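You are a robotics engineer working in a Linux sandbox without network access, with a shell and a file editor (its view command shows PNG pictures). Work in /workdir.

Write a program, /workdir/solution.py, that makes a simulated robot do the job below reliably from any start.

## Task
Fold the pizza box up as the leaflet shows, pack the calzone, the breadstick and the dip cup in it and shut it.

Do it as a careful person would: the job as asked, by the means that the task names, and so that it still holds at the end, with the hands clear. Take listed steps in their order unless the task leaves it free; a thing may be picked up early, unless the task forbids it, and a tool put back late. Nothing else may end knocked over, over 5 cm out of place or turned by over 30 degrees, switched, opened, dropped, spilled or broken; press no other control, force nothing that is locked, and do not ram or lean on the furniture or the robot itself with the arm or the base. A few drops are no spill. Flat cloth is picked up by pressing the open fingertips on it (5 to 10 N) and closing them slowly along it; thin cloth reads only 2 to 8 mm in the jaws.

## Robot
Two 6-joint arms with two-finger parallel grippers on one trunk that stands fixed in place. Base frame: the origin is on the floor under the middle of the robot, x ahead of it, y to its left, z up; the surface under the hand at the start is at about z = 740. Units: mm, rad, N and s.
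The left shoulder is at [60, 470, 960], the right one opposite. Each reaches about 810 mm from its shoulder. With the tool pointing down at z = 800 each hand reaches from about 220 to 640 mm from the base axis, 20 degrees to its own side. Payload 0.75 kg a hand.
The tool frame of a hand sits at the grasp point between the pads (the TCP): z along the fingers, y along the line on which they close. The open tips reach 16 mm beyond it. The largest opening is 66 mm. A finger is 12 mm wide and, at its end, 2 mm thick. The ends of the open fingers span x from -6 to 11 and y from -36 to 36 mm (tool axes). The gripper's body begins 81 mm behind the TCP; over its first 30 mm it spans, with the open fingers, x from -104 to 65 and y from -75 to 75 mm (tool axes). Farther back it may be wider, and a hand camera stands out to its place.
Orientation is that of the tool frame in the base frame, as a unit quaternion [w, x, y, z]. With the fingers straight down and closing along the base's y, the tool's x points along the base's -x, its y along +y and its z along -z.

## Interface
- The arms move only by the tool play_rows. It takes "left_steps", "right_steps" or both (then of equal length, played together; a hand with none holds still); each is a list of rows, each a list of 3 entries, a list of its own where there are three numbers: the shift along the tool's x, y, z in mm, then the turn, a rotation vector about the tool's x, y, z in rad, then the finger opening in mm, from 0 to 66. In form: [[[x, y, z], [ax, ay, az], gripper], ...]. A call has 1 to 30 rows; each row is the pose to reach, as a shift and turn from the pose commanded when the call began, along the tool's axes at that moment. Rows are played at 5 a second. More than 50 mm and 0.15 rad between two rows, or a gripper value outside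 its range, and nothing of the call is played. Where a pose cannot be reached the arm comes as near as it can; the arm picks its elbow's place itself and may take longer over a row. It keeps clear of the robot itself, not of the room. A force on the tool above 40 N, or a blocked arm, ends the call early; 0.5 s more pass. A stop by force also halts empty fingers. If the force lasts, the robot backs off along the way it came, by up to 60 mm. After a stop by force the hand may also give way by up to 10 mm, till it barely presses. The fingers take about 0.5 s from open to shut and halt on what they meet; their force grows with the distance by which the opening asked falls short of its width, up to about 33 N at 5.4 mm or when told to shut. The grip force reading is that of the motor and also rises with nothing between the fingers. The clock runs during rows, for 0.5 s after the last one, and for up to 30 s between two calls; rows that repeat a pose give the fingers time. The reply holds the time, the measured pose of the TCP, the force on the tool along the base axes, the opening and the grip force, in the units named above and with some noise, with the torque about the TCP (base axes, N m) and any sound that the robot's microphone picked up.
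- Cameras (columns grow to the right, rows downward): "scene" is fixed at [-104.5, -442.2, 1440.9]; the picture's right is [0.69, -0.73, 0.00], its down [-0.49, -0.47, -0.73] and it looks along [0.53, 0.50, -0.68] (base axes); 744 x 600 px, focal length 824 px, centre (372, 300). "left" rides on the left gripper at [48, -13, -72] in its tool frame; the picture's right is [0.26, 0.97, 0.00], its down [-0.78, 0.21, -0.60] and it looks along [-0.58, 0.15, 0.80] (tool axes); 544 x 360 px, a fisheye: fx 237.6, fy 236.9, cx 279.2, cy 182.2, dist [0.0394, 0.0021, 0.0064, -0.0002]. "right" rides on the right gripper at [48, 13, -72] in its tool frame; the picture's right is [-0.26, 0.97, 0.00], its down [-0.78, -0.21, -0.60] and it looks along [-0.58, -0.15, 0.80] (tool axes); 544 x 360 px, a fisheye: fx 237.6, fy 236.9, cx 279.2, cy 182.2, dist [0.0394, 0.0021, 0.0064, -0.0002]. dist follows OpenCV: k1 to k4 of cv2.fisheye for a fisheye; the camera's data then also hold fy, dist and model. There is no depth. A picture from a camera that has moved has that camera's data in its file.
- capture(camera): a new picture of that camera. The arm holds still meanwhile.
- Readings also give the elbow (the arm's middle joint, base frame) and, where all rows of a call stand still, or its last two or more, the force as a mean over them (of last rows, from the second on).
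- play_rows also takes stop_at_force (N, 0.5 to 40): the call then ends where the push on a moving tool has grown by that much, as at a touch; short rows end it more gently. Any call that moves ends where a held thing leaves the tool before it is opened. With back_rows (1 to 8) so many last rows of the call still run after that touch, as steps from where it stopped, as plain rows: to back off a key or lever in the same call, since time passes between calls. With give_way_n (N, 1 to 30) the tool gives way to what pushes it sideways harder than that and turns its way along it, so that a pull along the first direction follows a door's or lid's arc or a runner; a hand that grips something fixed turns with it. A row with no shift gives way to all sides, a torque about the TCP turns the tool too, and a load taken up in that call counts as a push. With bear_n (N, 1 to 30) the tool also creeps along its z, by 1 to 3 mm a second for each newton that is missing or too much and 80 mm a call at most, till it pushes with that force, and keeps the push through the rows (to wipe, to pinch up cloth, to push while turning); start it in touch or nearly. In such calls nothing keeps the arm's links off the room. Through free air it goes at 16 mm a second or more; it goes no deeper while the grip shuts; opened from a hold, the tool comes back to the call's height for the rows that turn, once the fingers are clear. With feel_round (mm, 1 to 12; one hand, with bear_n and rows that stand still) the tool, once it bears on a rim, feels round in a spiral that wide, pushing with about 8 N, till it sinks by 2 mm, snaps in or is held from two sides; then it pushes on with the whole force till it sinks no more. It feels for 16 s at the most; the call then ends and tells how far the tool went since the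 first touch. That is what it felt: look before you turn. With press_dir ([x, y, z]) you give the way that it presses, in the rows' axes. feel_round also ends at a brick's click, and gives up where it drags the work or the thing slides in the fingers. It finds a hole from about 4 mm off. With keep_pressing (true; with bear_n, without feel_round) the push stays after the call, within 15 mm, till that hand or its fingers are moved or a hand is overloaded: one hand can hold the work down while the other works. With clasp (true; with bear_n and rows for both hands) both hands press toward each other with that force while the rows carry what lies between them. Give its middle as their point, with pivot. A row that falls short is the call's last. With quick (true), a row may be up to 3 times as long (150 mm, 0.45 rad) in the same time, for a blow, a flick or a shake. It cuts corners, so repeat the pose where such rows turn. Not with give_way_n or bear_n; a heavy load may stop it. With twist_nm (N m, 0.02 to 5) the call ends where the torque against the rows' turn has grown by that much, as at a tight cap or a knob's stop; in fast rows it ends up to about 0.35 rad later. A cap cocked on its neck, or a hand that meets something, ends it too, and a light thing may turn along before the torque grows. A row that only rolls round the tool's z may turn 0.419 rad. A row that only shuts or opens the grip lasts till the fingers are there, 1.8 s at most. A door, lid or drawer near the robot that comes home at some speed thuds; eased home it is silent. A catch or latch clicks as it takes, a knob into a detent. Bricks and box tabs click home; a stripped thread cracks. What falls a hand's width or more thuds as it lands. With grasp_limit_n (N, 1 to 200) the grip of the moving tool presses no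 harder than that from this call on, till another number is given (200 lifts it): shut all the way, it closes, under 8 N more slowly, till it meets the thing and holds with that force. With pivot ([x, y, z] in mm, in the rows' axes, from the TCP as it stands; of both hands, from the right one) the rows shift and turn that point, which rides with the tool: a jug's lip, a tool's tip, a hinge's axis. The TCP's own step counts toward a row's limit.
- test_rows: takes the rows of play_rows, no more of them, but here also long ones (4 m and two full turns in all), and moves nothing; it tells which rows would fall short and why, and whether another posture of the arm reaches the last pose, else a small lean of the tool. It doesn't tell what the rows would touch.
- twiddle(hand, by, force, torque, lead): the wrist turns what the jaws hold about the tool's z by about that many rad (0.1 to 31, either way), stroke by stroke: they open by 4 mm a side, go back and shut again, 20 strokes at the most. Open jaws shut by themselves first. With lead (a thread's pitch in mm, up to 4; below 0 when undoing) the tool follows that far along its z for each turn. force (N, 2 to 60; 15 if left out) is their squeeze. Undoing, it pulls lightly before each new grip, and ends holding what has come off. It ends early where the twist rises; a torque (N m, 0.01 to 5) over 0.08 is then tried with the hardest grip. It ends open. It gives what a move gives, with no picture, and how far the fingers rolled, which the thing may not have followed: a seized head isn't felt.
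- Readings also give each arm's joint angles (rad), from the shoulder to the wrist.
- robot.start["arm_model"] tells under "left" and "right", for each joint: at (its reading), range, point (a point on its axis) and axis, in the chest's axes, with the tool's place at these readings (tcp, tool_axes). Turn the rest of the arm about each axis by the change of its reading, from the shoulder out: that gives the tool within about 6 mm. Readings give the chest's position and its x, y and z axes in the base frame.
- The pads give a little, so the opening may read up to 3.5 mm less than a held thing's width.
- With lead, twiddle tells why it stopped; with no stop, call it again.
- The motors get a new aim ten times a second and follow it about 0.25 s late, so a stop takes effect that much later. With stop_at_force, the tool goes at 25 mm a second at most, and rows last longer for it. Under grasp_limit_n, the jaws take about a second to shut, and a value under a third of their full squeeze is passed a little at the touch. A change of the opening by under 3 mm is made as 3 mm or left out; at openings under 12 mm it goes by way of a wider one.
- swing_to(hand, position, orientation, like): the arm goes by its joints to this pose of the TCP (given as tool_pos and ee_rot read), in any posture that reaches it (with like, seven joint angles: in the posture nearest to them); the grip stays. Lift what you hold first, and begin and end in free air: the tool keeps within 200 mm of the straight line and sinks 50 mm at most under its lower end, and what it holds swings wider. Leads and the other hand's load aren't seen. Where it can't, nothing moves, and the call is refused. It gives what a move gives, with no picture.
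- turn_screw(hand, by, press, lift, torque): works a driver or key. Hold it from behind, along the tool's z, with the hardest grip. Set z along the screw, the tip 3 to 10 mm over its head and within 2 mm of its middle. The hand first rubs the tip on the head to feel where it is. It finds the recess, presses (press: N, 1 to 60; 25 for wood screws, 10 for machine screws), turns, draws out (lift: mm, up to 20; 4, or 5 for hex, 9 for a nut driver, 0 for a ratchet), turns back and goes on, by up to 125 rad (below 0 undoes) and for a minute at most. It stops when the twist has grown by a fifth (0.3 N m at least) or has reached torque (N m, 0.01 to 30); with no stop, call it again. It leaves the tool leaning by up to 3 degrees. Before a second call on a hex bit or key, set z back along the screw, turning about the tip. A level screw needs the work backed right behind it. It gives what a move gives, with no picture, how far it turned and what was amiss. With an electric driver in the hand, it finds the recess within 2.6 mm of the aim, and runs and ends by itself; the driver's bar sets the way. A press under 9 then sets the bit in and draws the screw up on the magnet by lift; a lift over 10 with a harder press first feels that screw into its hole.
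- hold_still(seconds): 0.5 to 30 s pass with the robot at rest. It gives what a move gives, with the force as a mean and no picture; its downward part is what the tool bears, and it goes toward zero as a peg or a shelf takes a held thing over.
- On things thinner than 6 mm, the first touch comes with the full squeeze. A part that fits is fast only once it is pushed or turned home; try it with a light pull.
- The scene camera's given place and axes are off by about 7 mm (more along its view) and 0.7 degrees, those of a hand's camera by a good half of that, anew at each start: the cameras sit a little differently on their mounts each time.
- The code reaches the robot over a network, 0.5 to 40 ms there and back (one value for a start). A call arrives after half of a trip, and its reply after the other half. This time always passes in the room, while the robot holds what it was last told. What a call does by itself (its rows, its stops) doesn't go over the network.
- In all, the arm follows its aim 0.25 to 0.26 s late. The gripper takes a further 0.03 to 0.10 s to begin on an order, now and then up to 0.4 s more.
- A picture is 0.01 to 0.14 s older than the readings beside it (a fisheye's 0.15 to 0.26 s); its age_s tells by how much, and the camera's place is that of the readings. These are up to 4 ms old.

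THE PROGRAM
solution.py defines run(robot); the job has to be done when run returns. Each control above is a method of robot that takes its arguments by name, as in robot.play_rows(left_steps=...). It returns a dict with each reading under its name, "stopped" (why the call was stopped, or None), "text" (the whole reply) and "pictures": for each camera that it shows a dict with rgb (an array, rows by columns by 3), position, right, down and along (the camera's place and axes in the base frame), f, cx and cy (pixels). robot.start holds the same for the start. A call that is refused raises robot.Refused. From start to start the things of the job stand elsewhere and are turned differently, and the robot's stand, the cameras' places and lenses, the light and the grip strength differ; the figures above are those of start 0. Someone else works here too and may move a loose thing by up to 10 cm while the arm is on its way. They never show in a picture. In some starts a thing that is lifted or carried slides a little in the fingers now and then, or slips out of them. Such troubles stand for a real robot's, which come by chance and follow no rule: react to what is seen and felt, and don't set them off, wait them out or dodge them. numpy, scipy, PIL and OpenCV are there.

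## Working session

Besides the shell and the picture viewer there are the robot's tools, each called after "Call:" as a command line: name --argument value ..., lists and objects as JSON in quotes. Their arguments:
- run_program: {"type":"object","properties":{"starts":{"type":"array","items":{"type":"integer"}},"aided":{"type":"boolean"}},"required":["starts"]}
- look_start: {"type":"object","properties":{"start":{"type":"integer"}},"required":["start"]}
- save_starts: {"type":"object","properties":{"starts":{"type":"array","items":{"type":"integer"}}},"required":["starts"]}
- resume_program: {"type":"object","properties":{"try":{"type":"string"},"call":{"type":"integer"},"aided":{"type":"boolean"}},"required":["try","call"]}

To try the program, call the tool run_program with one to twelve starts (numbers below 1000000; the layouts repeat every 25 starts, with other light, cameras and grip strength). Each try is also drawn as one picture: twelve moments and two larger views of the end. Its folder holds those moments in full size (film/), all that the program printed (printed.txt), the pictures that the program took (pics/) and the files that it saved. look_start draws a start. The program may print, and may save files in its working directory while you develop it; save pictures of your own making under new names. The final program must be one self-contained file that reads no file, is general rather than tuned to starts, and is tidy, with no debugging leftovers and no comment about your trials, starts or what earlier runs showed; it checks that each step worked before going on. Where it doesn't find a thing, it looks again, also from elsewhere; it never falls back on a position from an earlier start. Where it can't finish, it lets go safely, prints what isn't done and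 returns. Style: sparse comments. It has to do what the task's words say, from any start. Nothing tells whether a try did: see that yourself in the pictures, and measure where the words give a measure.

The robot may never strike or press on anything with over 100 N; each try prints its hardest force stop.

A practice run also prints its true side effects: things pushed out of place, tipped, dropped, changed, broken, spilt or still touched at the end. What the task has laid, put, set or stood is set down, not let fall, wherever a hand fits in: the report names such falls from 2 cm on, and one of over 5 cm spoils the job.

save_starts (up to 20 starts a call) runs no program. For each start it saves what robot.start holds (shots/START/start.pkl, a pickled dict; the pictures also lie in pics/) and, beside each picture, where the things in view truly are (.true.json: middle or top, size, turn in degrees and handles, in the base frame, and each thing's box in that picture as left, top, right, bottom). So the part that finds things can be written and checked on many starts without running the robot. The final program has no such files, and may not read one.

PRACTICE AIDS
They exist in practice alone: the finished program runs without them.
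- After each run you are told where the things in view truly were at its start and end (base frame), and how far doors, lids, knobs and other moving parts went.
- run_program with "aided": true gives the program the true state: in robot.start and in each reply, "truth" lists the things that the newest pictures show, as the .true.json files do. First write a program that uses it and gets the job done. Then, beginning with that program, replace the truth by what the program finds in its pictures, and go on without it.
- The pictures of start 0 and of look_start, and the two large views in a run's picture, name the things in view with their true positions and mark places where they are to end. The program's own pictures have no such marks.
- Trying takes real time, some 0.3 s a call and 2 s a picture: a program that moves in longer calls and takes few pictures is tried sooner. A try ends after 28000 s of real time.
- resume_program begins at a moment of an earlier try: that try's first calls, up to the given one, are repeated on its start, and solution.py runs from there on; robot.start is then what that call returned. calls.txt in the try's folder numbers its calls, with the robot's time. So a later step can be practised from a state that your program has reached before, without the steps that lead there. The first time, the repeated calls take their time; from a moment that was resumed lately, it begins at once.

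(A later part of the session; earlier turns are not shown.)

```bash
cd /workdir; cat src/kin2.py src/box2.py src/arm.py
```

```text
from collections import namedtuple
from contextlib import suppress

import numpy as np
import cv2
from scipy.optimize import least_squares
from scipy.spatial import cKDTree
from scipy.spatial.distance import cdist
from scipy.spatial.transform import Rotation

X, Y, Z = np.eye(3)
rad, deg = np.radians, np.degrees


def unit(v):
    v = np.asarray(v, float)
    return v / np.linalg.norm(v)


def turn(vector):
    return cv2.Rodrigues(np.asarray(vector, float))[0]


def turn_of(R):
    return Rotation.from_matrix(R).as_rotvec()


def cross(a, b):
    return np.array([a[1] * b[2] - a[2] * b[1], a[2] * b[0] - a[0] * b[2], a[0] * b[1] - a[1] * b[0]])


def pose(p=(0, 0, 0), R=None):
    T = np.eye(4)
    T[:3, 3] = p
    if R is not None:
        T[:3, :3] = R
    return T


def inv(T):
    return pose(-T[:3, :3].T @ T[:3, 3], T[:3, :3].T)


def apply(T, points):
    return np.asarray(points, float) @ T[:3, :3].T + T[:3, 3]


def about(point, axis, angle):
    R = turn(np.asarray(axis, float) * angle)
    return pose(np.asarray(point, float) - R @ point, R)


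def axes(z, y):
    z = unit(z)
    y = unit(y - z * np.dot(y, z))
    return np.column_stack([cross(y, z), y, z])


def blend(A, B, s):
    R = A[:3, :3] @ turn(s * turn_of(A[:3, :3].T @ B[:3, :3]))
    return pose(A[:3, 3] + s * (B[:3, 3] - A[:3, 3]), R)


def gap(A, B):
    return np.linalg.norm(A[:3, 3] - B[:3, 3]), np.linalg.norm(turn_of(A[:3, :3].T @ B[:3, :3]))


class Chain:
    """Kinematics of one arm, from the robot's arm model."""

    def __init__(self, model, chest):
        used = [i for i, a in enumerate(model["axis"]) if np.linalg.norm(a) > 0.5]
        self.used = used
        self.limits = np.array(model["range"])[used]
        point = np.array(model["point"])[used] + chest
        axis = np.array(model["axis"])[used]
        self.shoulder = point[1]
        self.upper = np.linalg.norm(point[2] - point[1])
        self.fore = np.linalg.norm(point[4] - point[2])
        self.hand = np.linalg.norm(np.array(model["tcp"]) + chest - point[4])
        self.bend = np.arccos((point[2] - point[1])[2] / self.upper) - model["at"][1]
        self.sign = np.sign(axis[0][2])

    def links(self, q):
        """Elbow, wrist, tool pose and the joints' axes."""
        R0 = turn(Z * self.sign * q[0])
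        elbow = self.shoulder + R0 @ turn(Y * (q[1] + self.bend)) @ Z * self.upper
        R2 = R0 @ turn(Y * (q[1] + q[2]))
        wrist = elbow + R2[:, 2] * self.fore
        R3 = R2 @ turn(Z * self.sign * q[3])
        R = R3 @ turn(Y * q[4]) @ turn(Z * self.sign * q[5])
        axis = [Z * self.sign, R0[:, 1], R0[:, 1], R2[:, 2] * self.sign, R3[:, 1], R[:, 2] * self.sign]
        return elbow, wrist, pose(wrist + R[:, 2] * self.hand, R), np.array(axis)

    def tool(self, q):
        return self.links(q)[2]

    def jacobian(self, q):
        elbow, wrist, T, axis = self.links(q)
        point = np.array([self.shoulder, self.shoulder, elbow, wrist, wrist, wrist])
        return np.vstack([np.cross(axis, T[:3, 3] - point).T, axis.T])

    def solve(self, T):
        """The elbow-up joint angles that reach T, or None."""
        d = T[:3, 3] - T[:3, 2] * self.hand - self.shoulder
        reach = np.linalg.norm(d)
        if not 150 < reach < self.upper + self.fore - 1:
            return None
        heading = np.arctan2(d[1], d[0])
        lean = np.arccos(d[2] / reach)
        a = np.arccos((self.upper ** 2 + reach ** 2 - self.fore ** 2) / (2 * self.upper * reach))
        b = np.arccos((self.fore ** 2 + reach ** 2 - self.upper ** 2) / (2 * self.fore * reach))
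        W = (turn(Z * heading) @ turn(Y * (lean + b))).T @ T[:3, :3]
        return np.array([self.sign * heading, lean - a - self.bend, a + b + self.bend,
                         self.sign * np.arctan2(W[1, 2], W[0, 2]),
                         np.arccos(np.clip(W[2, 2], -1, 1)),
                         self.sign * np.arctan2(W[2, 1], -W[2, 0])])
TABLE = 740.0
CARD = 3.0


def mirrored(half):
    return half + [(-x, y) for x, y in half[::-1]]


def blank():
    """Each panel's parent, outward direction, crease distance and outline on the flat blank."""
    panels = {
        "base": (None, (0, 0), 0, mirrored([(86.5, -91.5), (86.5, 91.5)])),
        "front": ("base", (0, -1), 91.5, mirrored([(86.5, -142.6), (86.5, -91.5)])),
        "top": ("front", (0, -1), 142.6, mirrored([(83.8, -149.4), (83.8, -142.6)])),
        "inner": ("top", (0, -1), 149.4, mirrored([(80.8, -198.7), (83.8, -149.4)])),
        "back": ("base", (0, 1), 91.5, mirrored([(86.5, 91.5), (86.5, 142.8)])),
        "lid": ("back", (0, 1), 142.8, mirrored([(82, 142.8), (82, 316.2)])),
        "flap": ("lid", (0, 1), 316.2, mirrored([(77.4, 316.2), (65.5, 358.4)])),
    }
    for s, n in ((-1, "near "), (1, "far ")):
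        for name, parent, out, crease, outline in (
            ("side", "base", (s, 0), 86.5, [(86.5, -88.2), (137.6, -88.2), (137.6, 88.2), (86.5, 88.2)]),
            ("front ear", n + "side", (0, -1), 88.2,
             [(88.5, -148), (125.7, -148), (135.7, -128.2), (135.7, -88.2), (88.5, -88.2)]),
            ("back ear", n + "side", (0, 1), 88.2,
             [(88.5, 88.2), (135.7, 88.2), (135.7, 126.8), (125.7, 146.6), (88.5, 146.6)]),
            ("wing", "lid", (s, 0), 82,
             [(82, 147), (94.6, 152.6), (105.9, 163.4), (115.7, 178.2), (125.1, 196.6), (125.1, 292.3), (82, 309.4)]),
        ):
            panels[n + name] = (parent, out, crease, [(s * x, y) for x, y in outline[::s]])
    return {name: Panel(*p) for name, p in panels.items()}


class Panel:
    def __init__(self, parent, out, crease, outline):
        self.parent = parent
        self.out = np.array([*out, 0.0])
        self.along = np.cross(self.out, Z)
        self.hinge = self.out * crease + Z * CARD / 2
        self.outline = np.array(outline, float)
        self.span = (self.outline @ self.out[:2]).max() - crease
        self.length = np.ptp(self.outline @ self.along[:2])
        edge = np.roll(self.outline, -1, 0) - self.outline
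        self.normals = edge[:, ::-1] * [1, -1] / np.linalg.norm(edge, axis=1)[:, None]
        self.reach = np.sum(self.normals * self.outline, 1)
        rim = [np.linspace(a, a + e, int(np.linalg.norm(e) / 9) + 1, endpoint=False) for a, e in zip(self.outline, edge)]
        grid = np.mgrid[-140:140:20, -200:360:20].reshape(2, -1).T
        self.rim = np.insert(np.vstack(rim), 2, CARD / 2, 1)
        self.cloud = np.insert(np.vstack([*rim, grid[self.covers(grid, -5)]]), 2, CARD / 2, 1)

    def point(self, across, radius, height=0.0):
        """A point of the flat blank: along the crease (as x or y), out from it and above the underside."""
        return np.abs(self.along) * across + self.hinge + self.out * radius + Z * (height - CARD / 2)

    def covers(self, points, margin=0.0):
        return np.all(points[..., :2] @ self.normals.T - self.reach < margin, -1)


PANELS = blank()
CREASES = list(PANELS)[1:]
RIM = np.vstack([panel.rim for panel in PANELS.values()])
RIM_STEP = np.vstack([np.roll(panel.rim, -1, 0) - panel.rim for panel in PANELS.values()])
RIM_PANEL = np.concatenate([[i] * len(panel.rim) for i, panel in enumerate(PANELS.values())])


class Box:
    def __init__(self, place, angles=None):
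        self.place = place
        self.angles = {name: 0.0 for name in PANELS} | (angles or {})
        self.frames, self.cloud = {}, None

    def bent(self, angles):
        return Box(self.place, self.angles | angles)

    def varied(self, x):
        """Shifted (mm) and turned (degrees) in its own axes, and with each crease bent further."""
        angles = {name: max(self.angles[name] + a, -80 if name.endswith("ear") else -5) for name, a in zip(CREASES, x[6:])}
        return Box(self.place @ pose(x[:3], turn(rad(x[3:6]))), angles)

    def on_table(self):
        return Box(pose([*self.place[:2, 3], TABLE], turn(Z * rad(self.yaw))), self.angles)

    @property
    def yaw(self):
        return deg(np.arctan2(self.place[1, 0], self.place[0, 0]))

    def rim_frames(self):
        return np.array([self.frame(name) for name in PANELS])[RIM_PANEL]

    def frame(self, name):
        """From the flat blank to the room, for one panel."""
        panel = PANELS[name]
        if panel.parent is None:
            return self.place
        if name not in self.frames:
            self.frames[name] = self.frame(panel.parent) @ about(panel.hinge, panel.along, rad(self.angles[name]))
        return self.frames[name]

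    def raised(self):
        """Points on the panels that stand off the table, and the panel of each."""
        if self.cloud is None:
            points = np.vstack([apply(self.frame(name), panel.cloud) for name, panel in PANELS.items()])
            names = np.concatenate([[name] * len(panel.cloud) for name, panel in PANELS.items()])
            high = points[:, 2] > TABLE + 8
            self.cloud = points[high], names[high]
        return self.cloud


def finger_points(width):
    """Points on the edges of both fingers, in the tool frame."""
    s = np.arange(0, 60, 1.5)
    return np.vstack([np.column_stack([x, side * (width / 2 + y), 16 - s])
                      for x in (-3.5 - 0.28 * s, 8.5 + 0.17 * s) for y in (0.1 * s, 2 + 0.38 * s) for side in (-1, 1)])


def against(box, name, across, radius, R, width=0, torque=0.0, drop=0.0):
    """The step in which the fingers touch a panel's outer face, with their tips near the given spot."""
    panel, F = PANELS[name], box.frame(name)
    back = -F[:3, 2]
    if back[2] < 0:
        back = unit(back * [1, 1, 0])
    spot = apply(F, panel.point(across, radius))
    spot[2] = max(spot[2] - drop, TABLE + 5)
    T = pose(spot - R @ tip_corner(R, F[:3, 2], width), R)
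    points = finger_points(width)
    flat, way = apply(inv(F) @ T, points), F[:3, :3].T @ back
    shift = flat[:, 2] / -way[2]
    flat += shift[:, None] * way
    shift -= 1000 * ~panel.covers(flat, 0.5)
    weight = np.exp((shift - shift.max()) / 0.5)
    weight /= weight.sum()
    T[:3, 3] += back * (shift.max() if shift.max() > -500 else 0)
    lever = max((weight @ flat - panel.hinge) @ panel.out, 20)
    push = F[:3, 2] * [1, 1, np.interp(F[2, 2], [-0.75, -0.3, 0, 0.1], [2.4, 1, 1, 0.55])]
    return Step(T, width, push / (push @ F[:3, 2]) * torque / lever, weight @ points, box)


def beside(step, name, margin):
    """The step drawn back from a panel's outer face, so far that the fingers can rise past it."""
    F = step.box.frame(name)
    back = unit(-F[:3, 2] * [1, 1, 0])
    panel, fingers = apply(F, PANELS[name].cloud), apply(step.T, finger_points(step.width))
    near = (cdist(panel @ cross(back, Z)[:, None], fingers @ cross(back, Z)[:, None]) < 12) & (panel[:, 2:] > fingers[:, 2] - 4)
    overlap = (panel @ back)[:, None] - fingers @ back
    return step.moved(back * (overlap[near].max(initial=0) + margin))
STIFFNESS = np.array([75, 300, 310, 58, 115, 12]) * 1000
TIP = np.array([2.5, 0, 16])
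PLATFORM = (175, 833)
BODY = np.array([(0, -52, -97, 27), (0, 52, -97, 27), (0, -18, -103, 32), (0, 18, -103, 32), (-79, 0, -105, 29),
                 (-45, 0, -115, 26), (48, 0, -82, 22), (0, 0, -135, 38), (0, 0, -168, 36), (0, 0, -200, 38)], float)
NOTHING = np.zeros((1, 3)), np.zeros(1)
KNUCKLES = np.array([14, 26, 40, 56, 74])


class Stuck(Exception):
    """The work cannot go on from here."""


class Again(Stuck):
    """This attempt went wrong; look, and make another."""


class NoWay(Stuck):
    """A piece of work is out of reach; ease() tells its merit with the box elsewhere."""

    def __init__(self, text, ease):
        super().__init__(text)
        self.ease = ease


class Step:
    """A tool pose with its opening, the force to exert at a point of the tool, and the box's shape by then."""

    def __init__(self, T, width, push=(0, 0, 0), point=TIP, box=None):
        self.T, self.width, self.box = T, width, box
        self.push, self.point = np.array(push, float), np.array(point, float)

    def toward(self, other, s):
        point = self.point + s * (other.point - self.point)
        T = blend(self.T @ pose(self.point), other.T @ pose(other.point), s) @ pose(-point)
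        return Step(T, self.width + s * (other.width - self.width), self.push + s * (other.push - self.push), point)

    def moved(self, shift=(0, 0, 0), width=None, push=(0, 0, 0)):
        return Step(pose(shift) @ self.T, self.width if width is None else width, push, self.point, self.box)


def finger(p, R, width, side=0, push=(0, 0, 0), order=None):
    """The step that puts one fingertip (or the middle between them) at p."""
    point = TIP + Y * side * width / 2
    return Step(pose(p - R @ point, R), width if order is None else order, push, point)


def tip_corner(R, direction, width):
    """The point of the fingertips that is foremost in a direction."""
    return TIP + np.clip(8 * direction @ R, -1, 1) * [6, width / 2 + 2, 0]


def corner(p, R, width, push=(0, 0, 0)):
    """The step that puts the lowest corner of the fingertips at p."""
    point = tip_corner(R, -Z, width)
    return Step(pose(p - R @ point, R), width, push, point)


def leaning(heading, tilt, roll=0):
    """Tool axes with the wrist leaning toward a heading; the jaws are level at roll 0 and 180."""
    d = np.array([np.cos(rad(heading)), np.sin(rad(heading)), 0])
    return axes(-Z * np.cos(rad(tilt)) - d * np.sin(rad(tilt)), cross(d, Z)) @ turn(Z * rad(roll))


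class Arm:
    def __init__(self, start, name):
        self.name = name
        self.chain = Chain(start["arm_model"][name], np.array(start["chest position"]))
        self.offset, self.mount, self.balance = np.zeros(6), np.zeros(6), None
        self.low = np.maximum(self.chain.limits[:, 0], [-9, -9, 0.3, -9, 0.2, -9])
        self.high = np.minimum(self.chain.limits[:, 1], [9, 9, 2.6, 9, 2.1, 9])
        self.read(start)
        self.eye = apply(inv(self.raw), start["pictures"][name]["position"])
        self.sync()

    def read(self, reply):
        w, x, y, z = reply[self.name + "_ee_rot"]
        self.joints = list(reply[self.name + "_joint angles"])
        self.q = np.array(self.joints)[self.chain.used]
        self.raw = pose(reply[self.name + "_tool_pos"], Rotation.from_quat([x, y, z, w]).as_matrix())
        self.force = np.array(reply[self.name + "_wrist_force"])
        self.width = reply[self.name + "_width"]
        self.squeeze = reply[self.name + "_gripper_force"]

    @property
    def at(self):
        return self.chain.tool(self.q + self.offset) @ inv(self.chain.tool(self.q)) @ self.raw

    def correct(self, offset, mount):
        self.aim, self.strain = self.aim + offset - self.offset, self.strain + offset - self.offset
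        self.offset, self.mount = offset, mount
        self.step = Step(self.chain.tool(self.aim), self.step.width)

    def sync(self):
        self.step = Step(self.at, self.width)
        self.aim = self.strain = self.q + self.offset
        self.side = np.zeros(6)
        self.command, self.anchored = self.raw, False

    def room(self, q):
        """How far the joints are from their limits."""
        return min((q - self.offset - self.low).min(), (self.high - q + self.offset).min())

    def balls(self, q, width):
        """Spheres that cover the fingers, the hand and the arm."""
        elbow, wrist, T, _ = self.chain.links(q)
        s = np.r_[KNUCKLES, KNUCKLES]
        side = np.repeat([-1, 1], len(KNUCKLES))
        fingers = np.column_stack([2.5 - 0.055 * s, side * (width / 2 + 0.2 * s), 16 - s, 4.5 + 0.19 * s])
        hand = np.vstack([fingers, BODY])
        links = [a + (b - a) * k for a, b in ((wrist, elbow), (elbow, self.chain.shoulder)) for k in np.arange(1, 7) / 6]
        return np.vstack([apply(T, hand[:, :3]), links]), np.r_[hand[:, 3], np.full(len(links), 42)]

    def lead(self, step):
        """The pose to command so that the soft arm ends in the step, with its force."""
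        q = self.chain.solve(step.T)
        if q is None or np.abs(q - self.aim).max() > 0.9:
            raise Stuck(f"the {self.name} arm cannot reach {step.T[:3, 3].round()}")
        elbow, wrist, T, axis = self.chain.links(q)
        pivot = np.array([self.chain.shoulder] * 2 + [elbow] + [wrist] * 3)
        bend = np.cross(apply(T, step.point) - pivot, step.push)
        bend = np.sum(axis * bend, 1) / STIFFNESS
        load = np.sum(axis * np.cross(wrist + 90 * T[:3, 2] - pivot, -Z), 1) / 1000
        strain = q + 0.05 * bend
        self.side = np.clip(self.side + (strain - self.strain) / 0.001, -1, 1)
        self.aim, self.step, self.strain = q, step, strain
        sag = load * [0, 0.041, 0.027, 0.11, 0.04, 0]
        rub = np.array([0.0016, 0.004 + 0.021 * abs(load[1]), 0.007, 0.0036, 0.0037, 0.0035])
        rub *= np.where(self.side * bend < 0, np.maximum(0, 1 - np.abs(bend) / rub), 1)
        return self.chain.tool(q - self.offset - sag + bend + rub * self.side)

    def line(self, goals, pace=25, angle=0.1):
        a, steps = self.step, []
        for b in goals:
            d, t = gap(a.T, b.T)
            n = int(max(d / pace, t / angle, np.linalg.norm(b.push - a.push) / 6)) + 1
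            steps += [a.toward(b, (i + 1) / n) for i in range(n)]
            a = b
        return steps


class Rig:
    """Moves both arms, clear of each other and of the room."""

    def __init__(self, robot):
        self.robot = robot
        self.left, self.right = Arm(robot.start, "left"), Arm(robot.start, "right")
        self.box = None
        self.behind, self.aisle = 560, -80
        self.loose, self.packed = np.empty((0, 4)), {}
        self.clicks = 0

    def other(self, arm):
        return self.right if arm is self.left else self.left

    def take(self, reply):
        self.left.read(reply)
        self.right.read(reply)
        self.clicks += str(reply.get("heard", "")).count("click")

    def anchor(self, arm):
        """Make the commanded pose known again; rows are counted from it."""
        command = arm.lead(arm.step)
        x, y, z, w = Rotation.from_matrix(command[:3, :3]).as_quat()
        try:
            reply = self.robot.swing_to(hand=arm.name, position=command[:3, 3].tolist(), orientation=[w, x, y, z], like=arm.joints)
        except self.robot.Refused:
            return
        self.take(reply)
        if reply["stopped"]:
            arm.sync()
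        else:
            arm.command, arm.anchored = command, True

    def recover(self, moved):
        """A stop lets both arms go slack: anchor them, and bring an arm that stood still back to its work."""
        kept = {arm: arm.step for arm in (self.left, self.right) if arm not in moved}
        for arm in (self.left, self.right):
            arm.sync()
        for arm in (self.left, self.right):
            self.anchor(arm)
        for arm, step in kept.items():
            if np.any(step.push):
                self.play({arm: arm.line([step.moved(), step], 5)}, again=False)

    def play(self, plans, again=True, **options):
        """Play steps on one or both arms; False if that was cut short."""
        rows, last = [], {arm: arm.command for arm in plans}
        for j in range(max(map(len, plans.values()))):
            steps = {arm: plan[min(j, len(plan) - 1)] for arm, plan in plans.items()}
            poses = {arm: arm.lead(step) for arm, step in steps.items()}
            n = int(max(np.max(np.array(gap(last[arm], poses[arm])) / (48, 0.145)) for arm in plans)) + 1
            rows += [{arm: (blend(last[arm], poses[arm], (i + 1) / n), steps[arm].width) for arm in plans} for i in range(n)]
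            last = poses
        for i in range(0, len(rows), 30):
            part, call = rows[i:i + 30], {}
            for arm in plans:
                moves = [(inv(arm.command) @ row[arm][0], row[arm][1]) for row in part]
                call[arm.name + "_steps"] = [[D[:3, 3].tolist(), turn_of(D[:3, :3]).tolist(), float(np.clip(width, 0, 66))]
                                             for D, width in moves]
                arm.command = part[-1][arm][0]
            reply = self.robot.play_rows(**call, **options)
            self.take(reply)
            if reply["stopped"] or any("out of reach" in key for key in reply):
                self.recover(plans if again else (self.left, self.right))
                return False
        return True

    def do(self, plans, **options):
        if not self.play(plans, **options):
            raise Again("a move was cut short")

    def go(self, arm, *goals, pace=25, angle=0.1, **options):
        self.do({arm: arm.line(goals, pace, angle)}, **options)

    def grip(self, arm, width, rows=2, **options):
        self.do({arm: [arm.step.moved(width=width, push=arm.step.push)] * rows}, **options)

    @staticmethod
    def apart(a, b):
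        return (cdist(a[0], b[0]) - a[1][:, None] - b[1]).min() - 10

    def clearance(self, arm, q, width, box=None, touch=(), beside=None):
        """The least room to spare around the arm, in mm; the fingers may touch the named panels."""
        centre, radius = arm.balls(q, width)
        n = 2 * len(KNUCKLES)
        x, z = centre[:, 0], centre[:, 2]
        out = np.column_stack([x - PLATFORM[0], z - PLATFORM[1]])
        platform = np.linalg.norm(np.maximum(out, 0), axis=1) + np.minimum(out.max(1), 0)
        leaflet = (self.behind + 0.75 * (z - TABLE) - x) * 0.8
        leaflet += np.maximum(0, self.aisle - centre[:, 1]) * 3
        room = [(platform - radius).min() - 4, (leaflet - radius).min(), (z - radius)[n:].min() - TABLE - 8]
        room.append((np.linalg.norm(centre - arm.chain.shoulder, axis=1) - radius)[:n + len(BODY)].min() - 130)
        if beside is None:
            beside = self.other(arm).balls(self.other(arm).aim, self.other(arm).step.width)
        room.append(self.apart((centre, radius), beside))
        box = box or self.box
        for balls in [self.loose] + [np.c_[apply(box.place, balls[:, :3]), balls[:, 3]] for balls in self.packed.values()]:
            room.append((cdist(centre, balls[:, :3]) - radius[:, None] - balls[:, 3]).min(initial=99) - 4)
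        if box is not None and len(box.raised()[0]):
            points, names = box.raised()
            apart = cdist(centre[:n + len(BODY)], points) - radius[:n + len(BODY), None]
            apart[n:] -= 5
            apart[:n, np.isin(names, touch)] = np.inf
            room.append(apart.min())
        return min(room)

    def merit(self, arm, steps, touch=(), beside=None):
        """How comfortably the arm can go through the steps; below zero it cannot."""
        merit, last = 1.0, None
        for step in steps:
            q = arm.chain.solve(step.T)
            if q is None or last is not None and np.abs(q - last).max() > 2:
                return -9
            merit, last = min(merit, (arm.room(q) - 0.03) / 0.15), q
            if merit < 0:
                return merit - 1
        for step in steps:
            merit = min(merit, self.clearance(arm, arm.chain.solve(step.T), step.width, step.box, touch, beside) / 15)
            if merit < -1:
                break
        return merit

    def choose(self, arm, ways, steps_of, touch=(), beside=None):
        """Of (cost, way) pairs, the way with the best merit for its cost; None if none is possible."""
        best, found = -np.inf, None
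        for cost, way in sorted(ways, key=lambda pair: pair[0]):
            if 1 - cost <= best:
                break
            merit = self.merit(arm, steps_of(way), touch, beside)
            if merit >= 0 and merit - cost > best:
                best, found = merit - cost, way
        return found

    def route(self, arm, goal, width):
        """Joint postures that lead to the goal through free air."""
        def between(a, b, fine=1.0):
            n = int(np.abs((b - a) / [0.045, 0.045, 0.045, 0.09, 0.09, 0.11]).max() * fine) + 1
            return [a + (b - a) * (i + 1) / n for i in range(n)]

        def free(a, b):
            return all(self.clearance(arm, q, width) >= least and arm.chain.tool(q)[2, 3] > floor for q in between(a, b, 0.8))

        start = arm.aim
        least = min(10, self.clearance(arm, start, width) - 2, self.clearance(arm, goal, width) - 2)
        floor = min(TABLE + 70, arm.chain.tool(start)[2, 3] - 4, arm.chain.tool(goal)[2, 3] - 4)
        if free(start, goal):
            return between(start, goal)
        random = np.random.default_rng(0)
        for spread in np.linspace(0.1, 1, 150):
            lift = spread * random.normal([-0.3, -0.5, 0.1, 0, 0, 0], [0.3, 0.25, 0.25, 0.3, 0.3, 0.3])
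            share = random.uniform(0, 0.5)
            a, b = (np.clip(start + (goal - start) * s + lift, arm.low + 0.15, arm.high - 0.15) for s in (share, 1 - share))
            if free(start, a) and free(b, goal) and free(a, b):
                return between(start, a) + between(a, b) + between(b, goal)
        raise Stuck(f"the {self.name} arm finds no free way")

    def park(self, arm):
        self.travel(arm, Step(pose([330, 440 * np.sign(arm.chain.shoulder[1]), 960], axes(-Z, Y)), 40))

    def travel(self, arm, goal):
        q = arm.chain.solve(goal.T)
        if q is None:
            raise Stuck(f"the {arm.name} arm cannot reach {goal.T[:3, 3].round()}")
        other = self.other(arm)
        if self.apart(arm.balls(q, goal.width), other.balls(other.aim, other.step.width)) < 0 and not np.any(other.step.push):
            self.park(other)
        for _ in range(3):
            if not arm.anchored:
                self.anchor(arm)
            path = self.route(arm, q, max(goal.width, arm.step.width))
            steps = [Step(arm.chain.tool(p), goal.width) for p in [arm.aim, *path, q]]
            if self.play({arm: steps}) and arm.anchored:
                arm.step = goal
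                return
        raise Stuck(f"the {arm.name} arm is held up on its way")
```

```bash
cd /workdir; sed -n 1,330p src/ops.py
```

```text
FRONT_SPOTS = [(0, (0, -70)), (0.1, (0, -115)), (0.2, (0, -170)), (0.3, (55, -175)), (0.3, (-55, -175))]
FLOOR_SPOTS = [(0, (0, -25)), (0.2, (0, -10))]
WALL_SPOTS = [(0, (0, -114)), (0.3, (0, -108))]
BACK_SPOTS = [(0, (0, 20)), (0.3, (0, 40)), (0.6, (0, 60))]
WING_SPOTS = [(0, (0, 35)), (0.2, (0, 5)), (0.4, (0, -25))]
DRAG_SPOTS = {"left": [(0, "lid", (0, 200)), (0.2, "lid", (0, 245)), (0.3, "base", (0, 45)), (0.4, "base", (40, 45))],
              "right": [(0, "base", (0, -40)), (0.1, "front", (0, -115)), (0.2, "inner", (0, -175)),
                        (0.3, "inner", (-55, -175)), (0.4, "near front ear", (-112, -118))],
              "alone": [(0, "base", (0, 45)), (0.2, "base", (0, 20)), (0.4, "lid", (0, 170))]}
DOUBLE_WALL, FRONT_EARS = ["front", "top", "inner"], ["near front ear", "far front ear"]
FRONT_WAYS = [(lean / 60 - across / 100, (across, lean, side)) for across in (0, -15, -30) for lean in (0, 8, 16, 22, 28) for side in (1, -1)]


def crease_torque(name, angle):
    if not name.endswith("side"):
        return PANELS[name].length * 1.1
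    splaying_ears = 250 * np.clip((angle - 130) / 12, 0, 1)
    return PANELS[name].length * (1.1 + 0.016 * max(angle, 0)) + splaying_ears


def springback(angle):
    """Where a crease comes to rest after it was bent so far."""
    return 0.55 * angle - 6


def leans(headings, tilts):
    return [(tilt, heading, leaning(heading, tilt, roll))
            for tilt in tilts for heading in headings for roll in ((0, 90, 180, 270) if tilt else (0,))]


class Pinch:
    """Poses in which one finger stands just inside a crease while the other bears on the panel's edge."""

    def __init__(self, box, name, across, lean, side):
        panel = PANELS[name]
        self.span, self.depth, self.side = panel.span, 8, side
        self.wide = min(66, self.span + self.depth + 9)
        self.out = box.place[:3, :3] @ panel.out
        self.foot = apply(box.place, panel.point(across, -self.depth, 1.5 + 6 * abs(np.sin(rad(lean)))))
        self.upright = turn(self.out * rad(lean)) @ axes(-Z, -side * self.out)

    def step(self, tilt, width, press=0, z=0, order=None, share=0, shove=0):
        R = turn(cross(self.out, Z) * rad(tilt)) @ self.upright
        step = finger(self.foot + Z * z, R, width, self.side, -Z * press - self.out * shove, order)
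        step.point = step.point - Y * self.side * width * share
        return step

    def heights(self, arm):
        """Of the inner and the outer fingertip."""
        return apply(arm.at, TIP + np.outer([1, -1], Y * self.side * arm.width / 2))[:, 2]


class Hands(Eyes):
    """The pieces of handwork. Each plans a way, looks from above its start, and then acts."""

    def plan(self, arm, ways, steps_of, what, touch=(), beside=None):
        def ease():
            way = self.choose(arm, ways, steps_of, touch, beside)
            return -1 if way is None else self.merit(arm, steps_of(way), touch, beside)

        way = self.choose(arm, ways, steps_of, touch, beside)
        if way is None:
            raise NoWay(f"the {arm.name} arm finds no way to {what}", ease)
        return way

    def plan_held(self, arm, ways, steps_of, what, touch, spots, later=()):
        """Plan a piece of work, and have the other hand hold the box down clear of it."""
        other = self.other(arm)
        self.let_go(arm)
        holding = np.any(other.step.push) and all(self.clearance(other, other.aim, 6, box, beside=NOTHING) > 0 for box in later)
        way = self.choose(arm, ways, steps_of, touch) if holding else None
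        if way is None:
            way = self.plan(arm, ways, steps_of, what, touch, NOTHING)
            self.hold(other, spots, self.swept(arm, steps_of(way)), later)
        return way

    def approach(self, arm, steps_of, way):
        """Go to a way's first step; returns its steps for the box as it is seen from there."""
        thought = self.box.place
        self.travel(arm, steps_of(way)[0])
        self.glance(arm)
        shift, angle = gap(thought, self.box.place)
        if shift > 15 or angle > 0.1:
            raise Again("the box has moved")
        steps = steps_of(way)
        if gap(arm.step.T, steps[0].T)[0] > 30:
            self.travel(arm, steps[0])
        return steps

    def swept(self, arm, steps):
        balls = [arm.balls(arm.chain.solve(step.T), step.width) for step in steps]
        return [np.concatenate(part) for part in zip(*balls)]

    def expect(self, angles):
        self.box = self.box.bent(angles)

    def let_go(self, arm):
        if np.any(arm.step.push):
            self.go(arm, arm.step.moved(), arm.step.moved(Z * 45 - 45 * arm.step.T[:3, 2]))

    def take_card(self, arm, force):
        self.grip(arm, 0, grasp_limit_n=force)
        if not 0.8 < arm.width < 6:
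            raise Again("the fingers missed the card")

    def lean_axes(self, tilt, lean, side):
        """Jaws along the box, the wrist tilted toward its front and leaning toward its near side."""
        return self.box.place[:3, :3] @ turn(X * rad(tilt)) @ turn(-Y * rad(lean)) @ axes(-Z, side * Y)

    def press_ways(self, arm, spots):
        toward = -90 * arm.chain.sign + self.box.yaw
        return [(cost + abs(heading - toward) / 150 + abs(tilt - 44) / 60, (spot, R))
                for cost, spot in spots for tilt, heading, R in leans(toward + np.arange(-45, 46, 15), (20, 32, 44, 50))]

    def hold(self, arm, spots, beside, later=(), touch=(), force=20):
        def steps(way):
            step = corner(apply(self.box.place, [*way[0], 2]), way[1], 6)
            return [step.moved(Z * 40 - 55 * way[1][:, 2]), step] + [Step(step.T, 6, box=box) for box in later]

        self.let_go(arm)
        way = self.plan(arm, self.press_ways(arm, spots), steps, "hold the box", touch, beside)
        above, step, *_ = self.approach(arm, steps, way)
        self.go(arm, above, step.moved(Z * (22 if touch else 10)))
        self.go(arm, step, step.moved(push=-Z * force), pace=5)

    def drag(self, goal, arms, press=11):
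        """Slide the box toward a place with the fingertips; it takes both hands to turn it."""
        def steps(way):
            first, last = (corner(apply(place, [*way[0], 2]), way[1], 6) for place in (self.box.place, goal))
            first.box, last.box = self.box, Box(goal, self.box.angles)
            return [first.moved(Z * 70), first, last, last.moved(Z * 70)]

        ways, beside = {}, NOTHING
        for arm in (self.right, self.left):
            self.let_go(arm)
        for arm in arms:
            spots = [(cost, spot) for cost, name, spot in DRAG_SPOTS[arm.name if len(arms) == 2 else "alone"]
                     if apply(self.box.frame(name), [*spot, 0])[2] < TABLE + 3 and apply(self.box.place, [*spot, 0])[0] > self.edge + 15]
            ways[arm] = self.plan(arm, self.press_ways(arm, spots), steps, "slide the box", beside=beside)
            beside = self.swept(arm, steps(ways[arm])[1:2])
        if len(arms) == 2:
            self.travel(arms[0], steps(ways[arms[0]])[0])
        else:
            self.park(self.other(arms[0]))
        self.approach(arms[-1], steps, ways[arms[-1]])
        start, down = self.box.place, {arm: steps(ways[arm])[1] for arm in arms}
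        self.do({arm: arm.line([down[arm].moved(Z * 8)]) for arm in arms})
        self.do({arm: arm.line([down[arm], down[arm].moved(push=-Z * press)], 4) for arm in arms})
        n = int(max(gap(down[arm].T, steps(ways[arm])[2].T)[0] for arm in arms) / 8) + 2
        paths = {}
        for arm in arms:
            points = [apply(blend(start, goal, s), [*ways[arm][0], 0]) for s in np.linspace(0, 1, n)]
            push = press * (0.55 * unit(points[-1] - points[0] + 1e-6) - Z)
            paths[arm] = [down[arm].moved(p - points[0], push=push) for p in points]
        self.do(paths)
        for _ in range(2):
            lag = {arm: (paths[arm][-1].T - arm.at)[:3, 3] * [1, 1, 0] for arm in arms}
            self.do({arm: [arm.step.moved(lag[arm], push=arm.step.push)] * 2 for arm in arms})
        self.box = Box(goal, self.box.angles)
        self.do({arm: arm.line([arm.step.moved(), arm.step.moved(Z * 70)]) for arm in arms})

    def level(self, arm, pinch):
        """Set both fingertips down and return the tilt at which both bear."""
        at, wide = pinch.step, pinch.wide
        self.go(arm, at(2, wide, z=70), at(2, wide, z=15), at(2, wide, z=5))
        self.go(arm, at(2, wide), at(2, wide, 12), pace=10)
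        pinch.foot[2] = pinch.heights(arm)[0]
        low = -2.5
        if (pinch.foot + pinch.out * wide)[0] > self.edge + 12:
            self.go(arm, at(-7, wide, 12, z=3, share=1), angle=0.04)
            low = np.clip(deg((pinch.heights(arm)[1] - pinch.foot[2]) / wide) + 0.2, -3.7, -1.2)
        self.go(arm, at(low, wide, 14, share=0.4), angle=0.03)
        return low

    def pinch(self, arm, name, middle, top):
        """Bend a flat panel to the given angle with one hand, in stages: grip it, tilt the hand, let go."""
        def steps(way):
            pinch = Pinch(self.box, name, *way)
            at, wide = pinch.step, pinch.wide
            return [at(0, wide, z=70), at(-7, wide, z=3), at(26, wide), at(52, wide - 17), at(48, 10)]

        self.let_go(arm)
        ways = [(abs(shift) / 150 + abs(lean) / 25, (middle + shift, lean, side))
                for shift in (0, 25, -25, 50 * (middle == 0)) for lean in (0, -7, 7, -14, 14) for side in (1, -1)]
        way = self.plan(arm, ways, steps, f"lift the {name}", [name], NOTHING)
        self.make_room(arm, steps(way))
        self.approach(arm, steps, way)
        pinch = Pinch(self.box, name, *way)
        try:
            low = self.level(arm, pinch)
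            for _ in range(5):
                if self.bite(arm, pinch, name, low, top) >= top:
                    break
        finally:
            free = Step(arm.at, min(66, arm.width + 5))
            self.play({arm: [free]})
            self.go(arm, free.moved(Z * 9), pinch.step(0, pinch.wide, z=12), pinch.step(0, pinch.wide, z=75))

    def bite(self, arm, pinch, name, low, top):
        """One stage of the pinch; returns about how far the panel was bent."""
        def at(tilt, width, share=0):
            press = np.interp(tilt, [25, 50], [18, 13]) if rest > 6 else 25 + 4 * pinch.out[0]
            return pinch.step(tilt, width, press, order=0, share=share, shove=5)

        rest = self.box.angles[name]
        raised, flat = rest > 22, low if rest < 20 else 0
        expected = pinch.depth + pinch.span * np.cos(rad(rest)) - 1
        self.do({arm: [at(flat, expected, 0.3)] * 6}, grasp_limit_n=7)
        edge = arm.width
        if edge < expected - 15 and not raised:
            raise Again("the finger slid over the edge")
        self.do({arm: [at(flat, edge, 0.15)] * 3}, grasp_limit_n=14)
        by_faces = arm.width < max(edge - 7, 24)
        tilt = top - 67 if by_faces else 50 if rest > 6 else 24
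        width, peak = arm.width, top if by_faces else rest + tilt + 5
        self.expect({name: springback(peak)})
        if rest < 6:
            for start in (0, 3):
                self.go(arm, at(start, width), angle=0.03, grasp_limit_n=14)
        self.go(arm, at(6, width - 1), at(tilt, max(width - tilt / 8, 8)), angle=0.12, grasp_limit_n=14)
        if not by_faces and arm.width < width - 14:
            raise Again("the finger slid off the edge")
        self.go(arm, pinch.step(0 if by_faces else tilt / 2, arm.width, 8, order=0, shove=3), angle=0.12)
        if peak < top:
            self.do({arm: [pinch.step(tilt / 2, arm.width + 4, 10)]})
            self.go(arm, pinch.step(flat, pinch.wide, 12, share=0.2), angle=0.12, pace=12)
        return peak

    def make_room(self, arm, steps):
        other = self.other(arm)
        if self.apart(self.swept(arm, steps), other.balls(other.aim, other.step.width)) < 10:
            self.let_go(other)
            self.park(other)

    def sweep(self, arm, name, top, middle, overlap, spots):
        """Push a standing panel over to the given angle with the shut fingers."""
        first, panel = self.box.angles[name], PANELS[name]
        last = max(first, springback(top)) - 8

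        def at(way, angle, load=0):
            across, R = way
            drop = overlap * (1 - np.sin(rad(min(angle, 90))))
            radius = panel.span - np.interp(angle, [100, 140], [overlap, 7])
            return against(self.box.bent({name: angle}), name, across, radius, R, 0, load * crease_torque(name, angle), drop)

        def steps(way):
            start, end = beside(at(way, first), name, 10), beside(at(way, last), name, 10)
            return [start.moved(Z * 65), start, *[at(way, a) for a in np.linspace(first, top, 4)[1:]], end, end.moved(Z * 65)]

        stiff = name.endswith("side")
        ways = [(shift / 200 + tilt / 120, (middle + shift, R)) for shift in ((0, 30, 55) if stiff else (0,))
                for tilt, _, R in leans(self.box.yaw + np.arange(0, 360, 30), (0, 15, 28, 40))]
        way = self.plan_held(arm, ways, steps, f"fold the {name}", [name], spots)
        above, start, *_, end, away = self.approach(arm, steps, way)
        angles = np.linspace(first, 142 if stiff else top, int((top - first) / 20) + 2)
        path = [start, at(way, first)] + [at(way, a, min(1, 0.4 + (a - first) / 40)) for a in angles]
        self.go(arm, above, start, pace=15)
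        self.expect({name: springback(top)} | {ear: -38 for ear in CREASES if PANELS[ear].parent == name})
        self.do({arm: arm.line(path, 10) + path[-1:] * 2})
        load, angle = 1, 0
        for _ in range(10 * stiff):
            reach = apply(inv(self.box.place) @ arm.at, arm.step.point) - panel.hinge
            before, angle = angle, deg(np.arctan2(reach[2], reach @ panel.out)) + 2
            if angle > top or angle > 157 and angle - before < 1.5:
                break
            load += np.clip((30 - np.linalg.norm(arm.force)) / 40, -0.3, 0.3 if angle - before < 5 or not before else 0)
            self.do({arm: [at(way, angle + 3, load)] * 4})
        self.go(arm, *[at(way, a, load=0.3) for a in np.linspace(top, last, 5)[1:-1]], end, away, pace=20)

    def turn_ear(self, arm, name, top=168):
        """Take an ear by its upper edge and turn it in, well past square."""
        wall = PANELS[name].parent
        first, upright = self.box.angles[name], self.box.angles[wall]

        def at(way, angle, side=min(upright, 80), width=0, lead=0):
            sign, lean = way
            bent = self.box.bent({name: angle, wall: side})
            spot = apply(bent.frame(name), PANELS[name].point(125 * PANELS[wall].out[0], 36, CARD / 2))
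            normal = bent.bent({name: angle + lead}).frame(name)[:3, 2]
            away = unit((spot - arm.chain.shoulder) * [1, 1, 0])
            step = finger(spot, axes(away * np.tan(rad(lean)) - Z, sign * normal), width)
            step.box = bent
            return step

        def steps(way):
            start, end = at(way, first, upright, 26), at(way, 86, 88, 16)
            return [start.moved(Z * 45), start, *[at(way, a) for a in np.linspace(first, top, 6)[1:]], end, end.moved(Z * 45)]

        ways = [(lean / 20, (sign, lean)) for sign in (1, -1) for lean in (0, 4, 8, 12)]
        way = self.plan_held(arm, ways, steps, f"turn the {name} in", [name, wall], FRONT_SPOTS)
        above, start, *_, end, away = self.approach(arm, steps, way)
        self.go(arm, above, start, pace=15)
        self.take_card(arm, 22)
        path = [at(way, a, lead=np.interp(a - first, [0, 30], [0, 8])) for a in np.linspace(first, top, 12)]
        self.expect({name: 85})
        self.go(arm, *path, *[at(way, a, s) for a, s in ((140, 80), (112, 83), (86, 88))], angle=0.14)
        if arm.width > 0.8:
            self.fixed[name] = 85
        self.do({arm: [end] * 2 + arm.line([end, away])})

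    def take_wall(self, arm, name, beside, later=()):
        """Grip a side wall from above."""
        def steps(way):
            across, lean, sign = way
            spot = apply(self.box.frame(name), PANELS[name].point(across, 26, CARD / 2))
            step = finger(spot, self.box.place[:3, :3] @ turn(-X * rad(lean)) @ axes(-Z, sign * X), 24)
            there = [Step(place @ inv(self.box.place) @ step.T, 24, box=Box(place, self.box.angles)) for place in later]
            return [step.moved(Z * 60), step, *there, *[step.moved(Z * 60) for step in there]]

        ways = [(abs(across + 10) / 100 + abs(lean) / 100, (across, lean, sign))
                for across in (-10, 10, -35, 35) for lean in (0, 15, 30, 42, -15, -30) for sign in (1, -1)]
        self.let_go(arm)
        way = self.plan(arm, ways, steps, f"grip the {name}", [name], beside)
        if beside is NOTHING:
            self.make_room(arm, steps(way))
        self.go(arm, *self.approach(arm, steps, way)[:2], pace=15)
        self.take_card(arm, 25)

    def carry(self, goal, arm, name):
        """Slide the box to a place by one of its standing walls."""
        self.let_go(self.other(arm))
        self.take_wall(arm, name, NOTHING, [goal])
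        start, held = self.box.place, arm.step
        self.go(arm, *[Step(blend(start, goal, s) @ inv(start) @ held.T, 0) for s in np.linspace(0, 1, 5)], pace=9, angle=0.05)
        self.box, free = Box(goal, self.box.angles), arm.step.moved(width=24)
        self.do({arm: [free] * 2 + arm.line([free, free.moved(Z * 60)])[1:]})

    def raise_front(self, arm):
        """While the other hand lifts the box a little, get under the front panels and push them upright."""
        other = self.other(arm)
```

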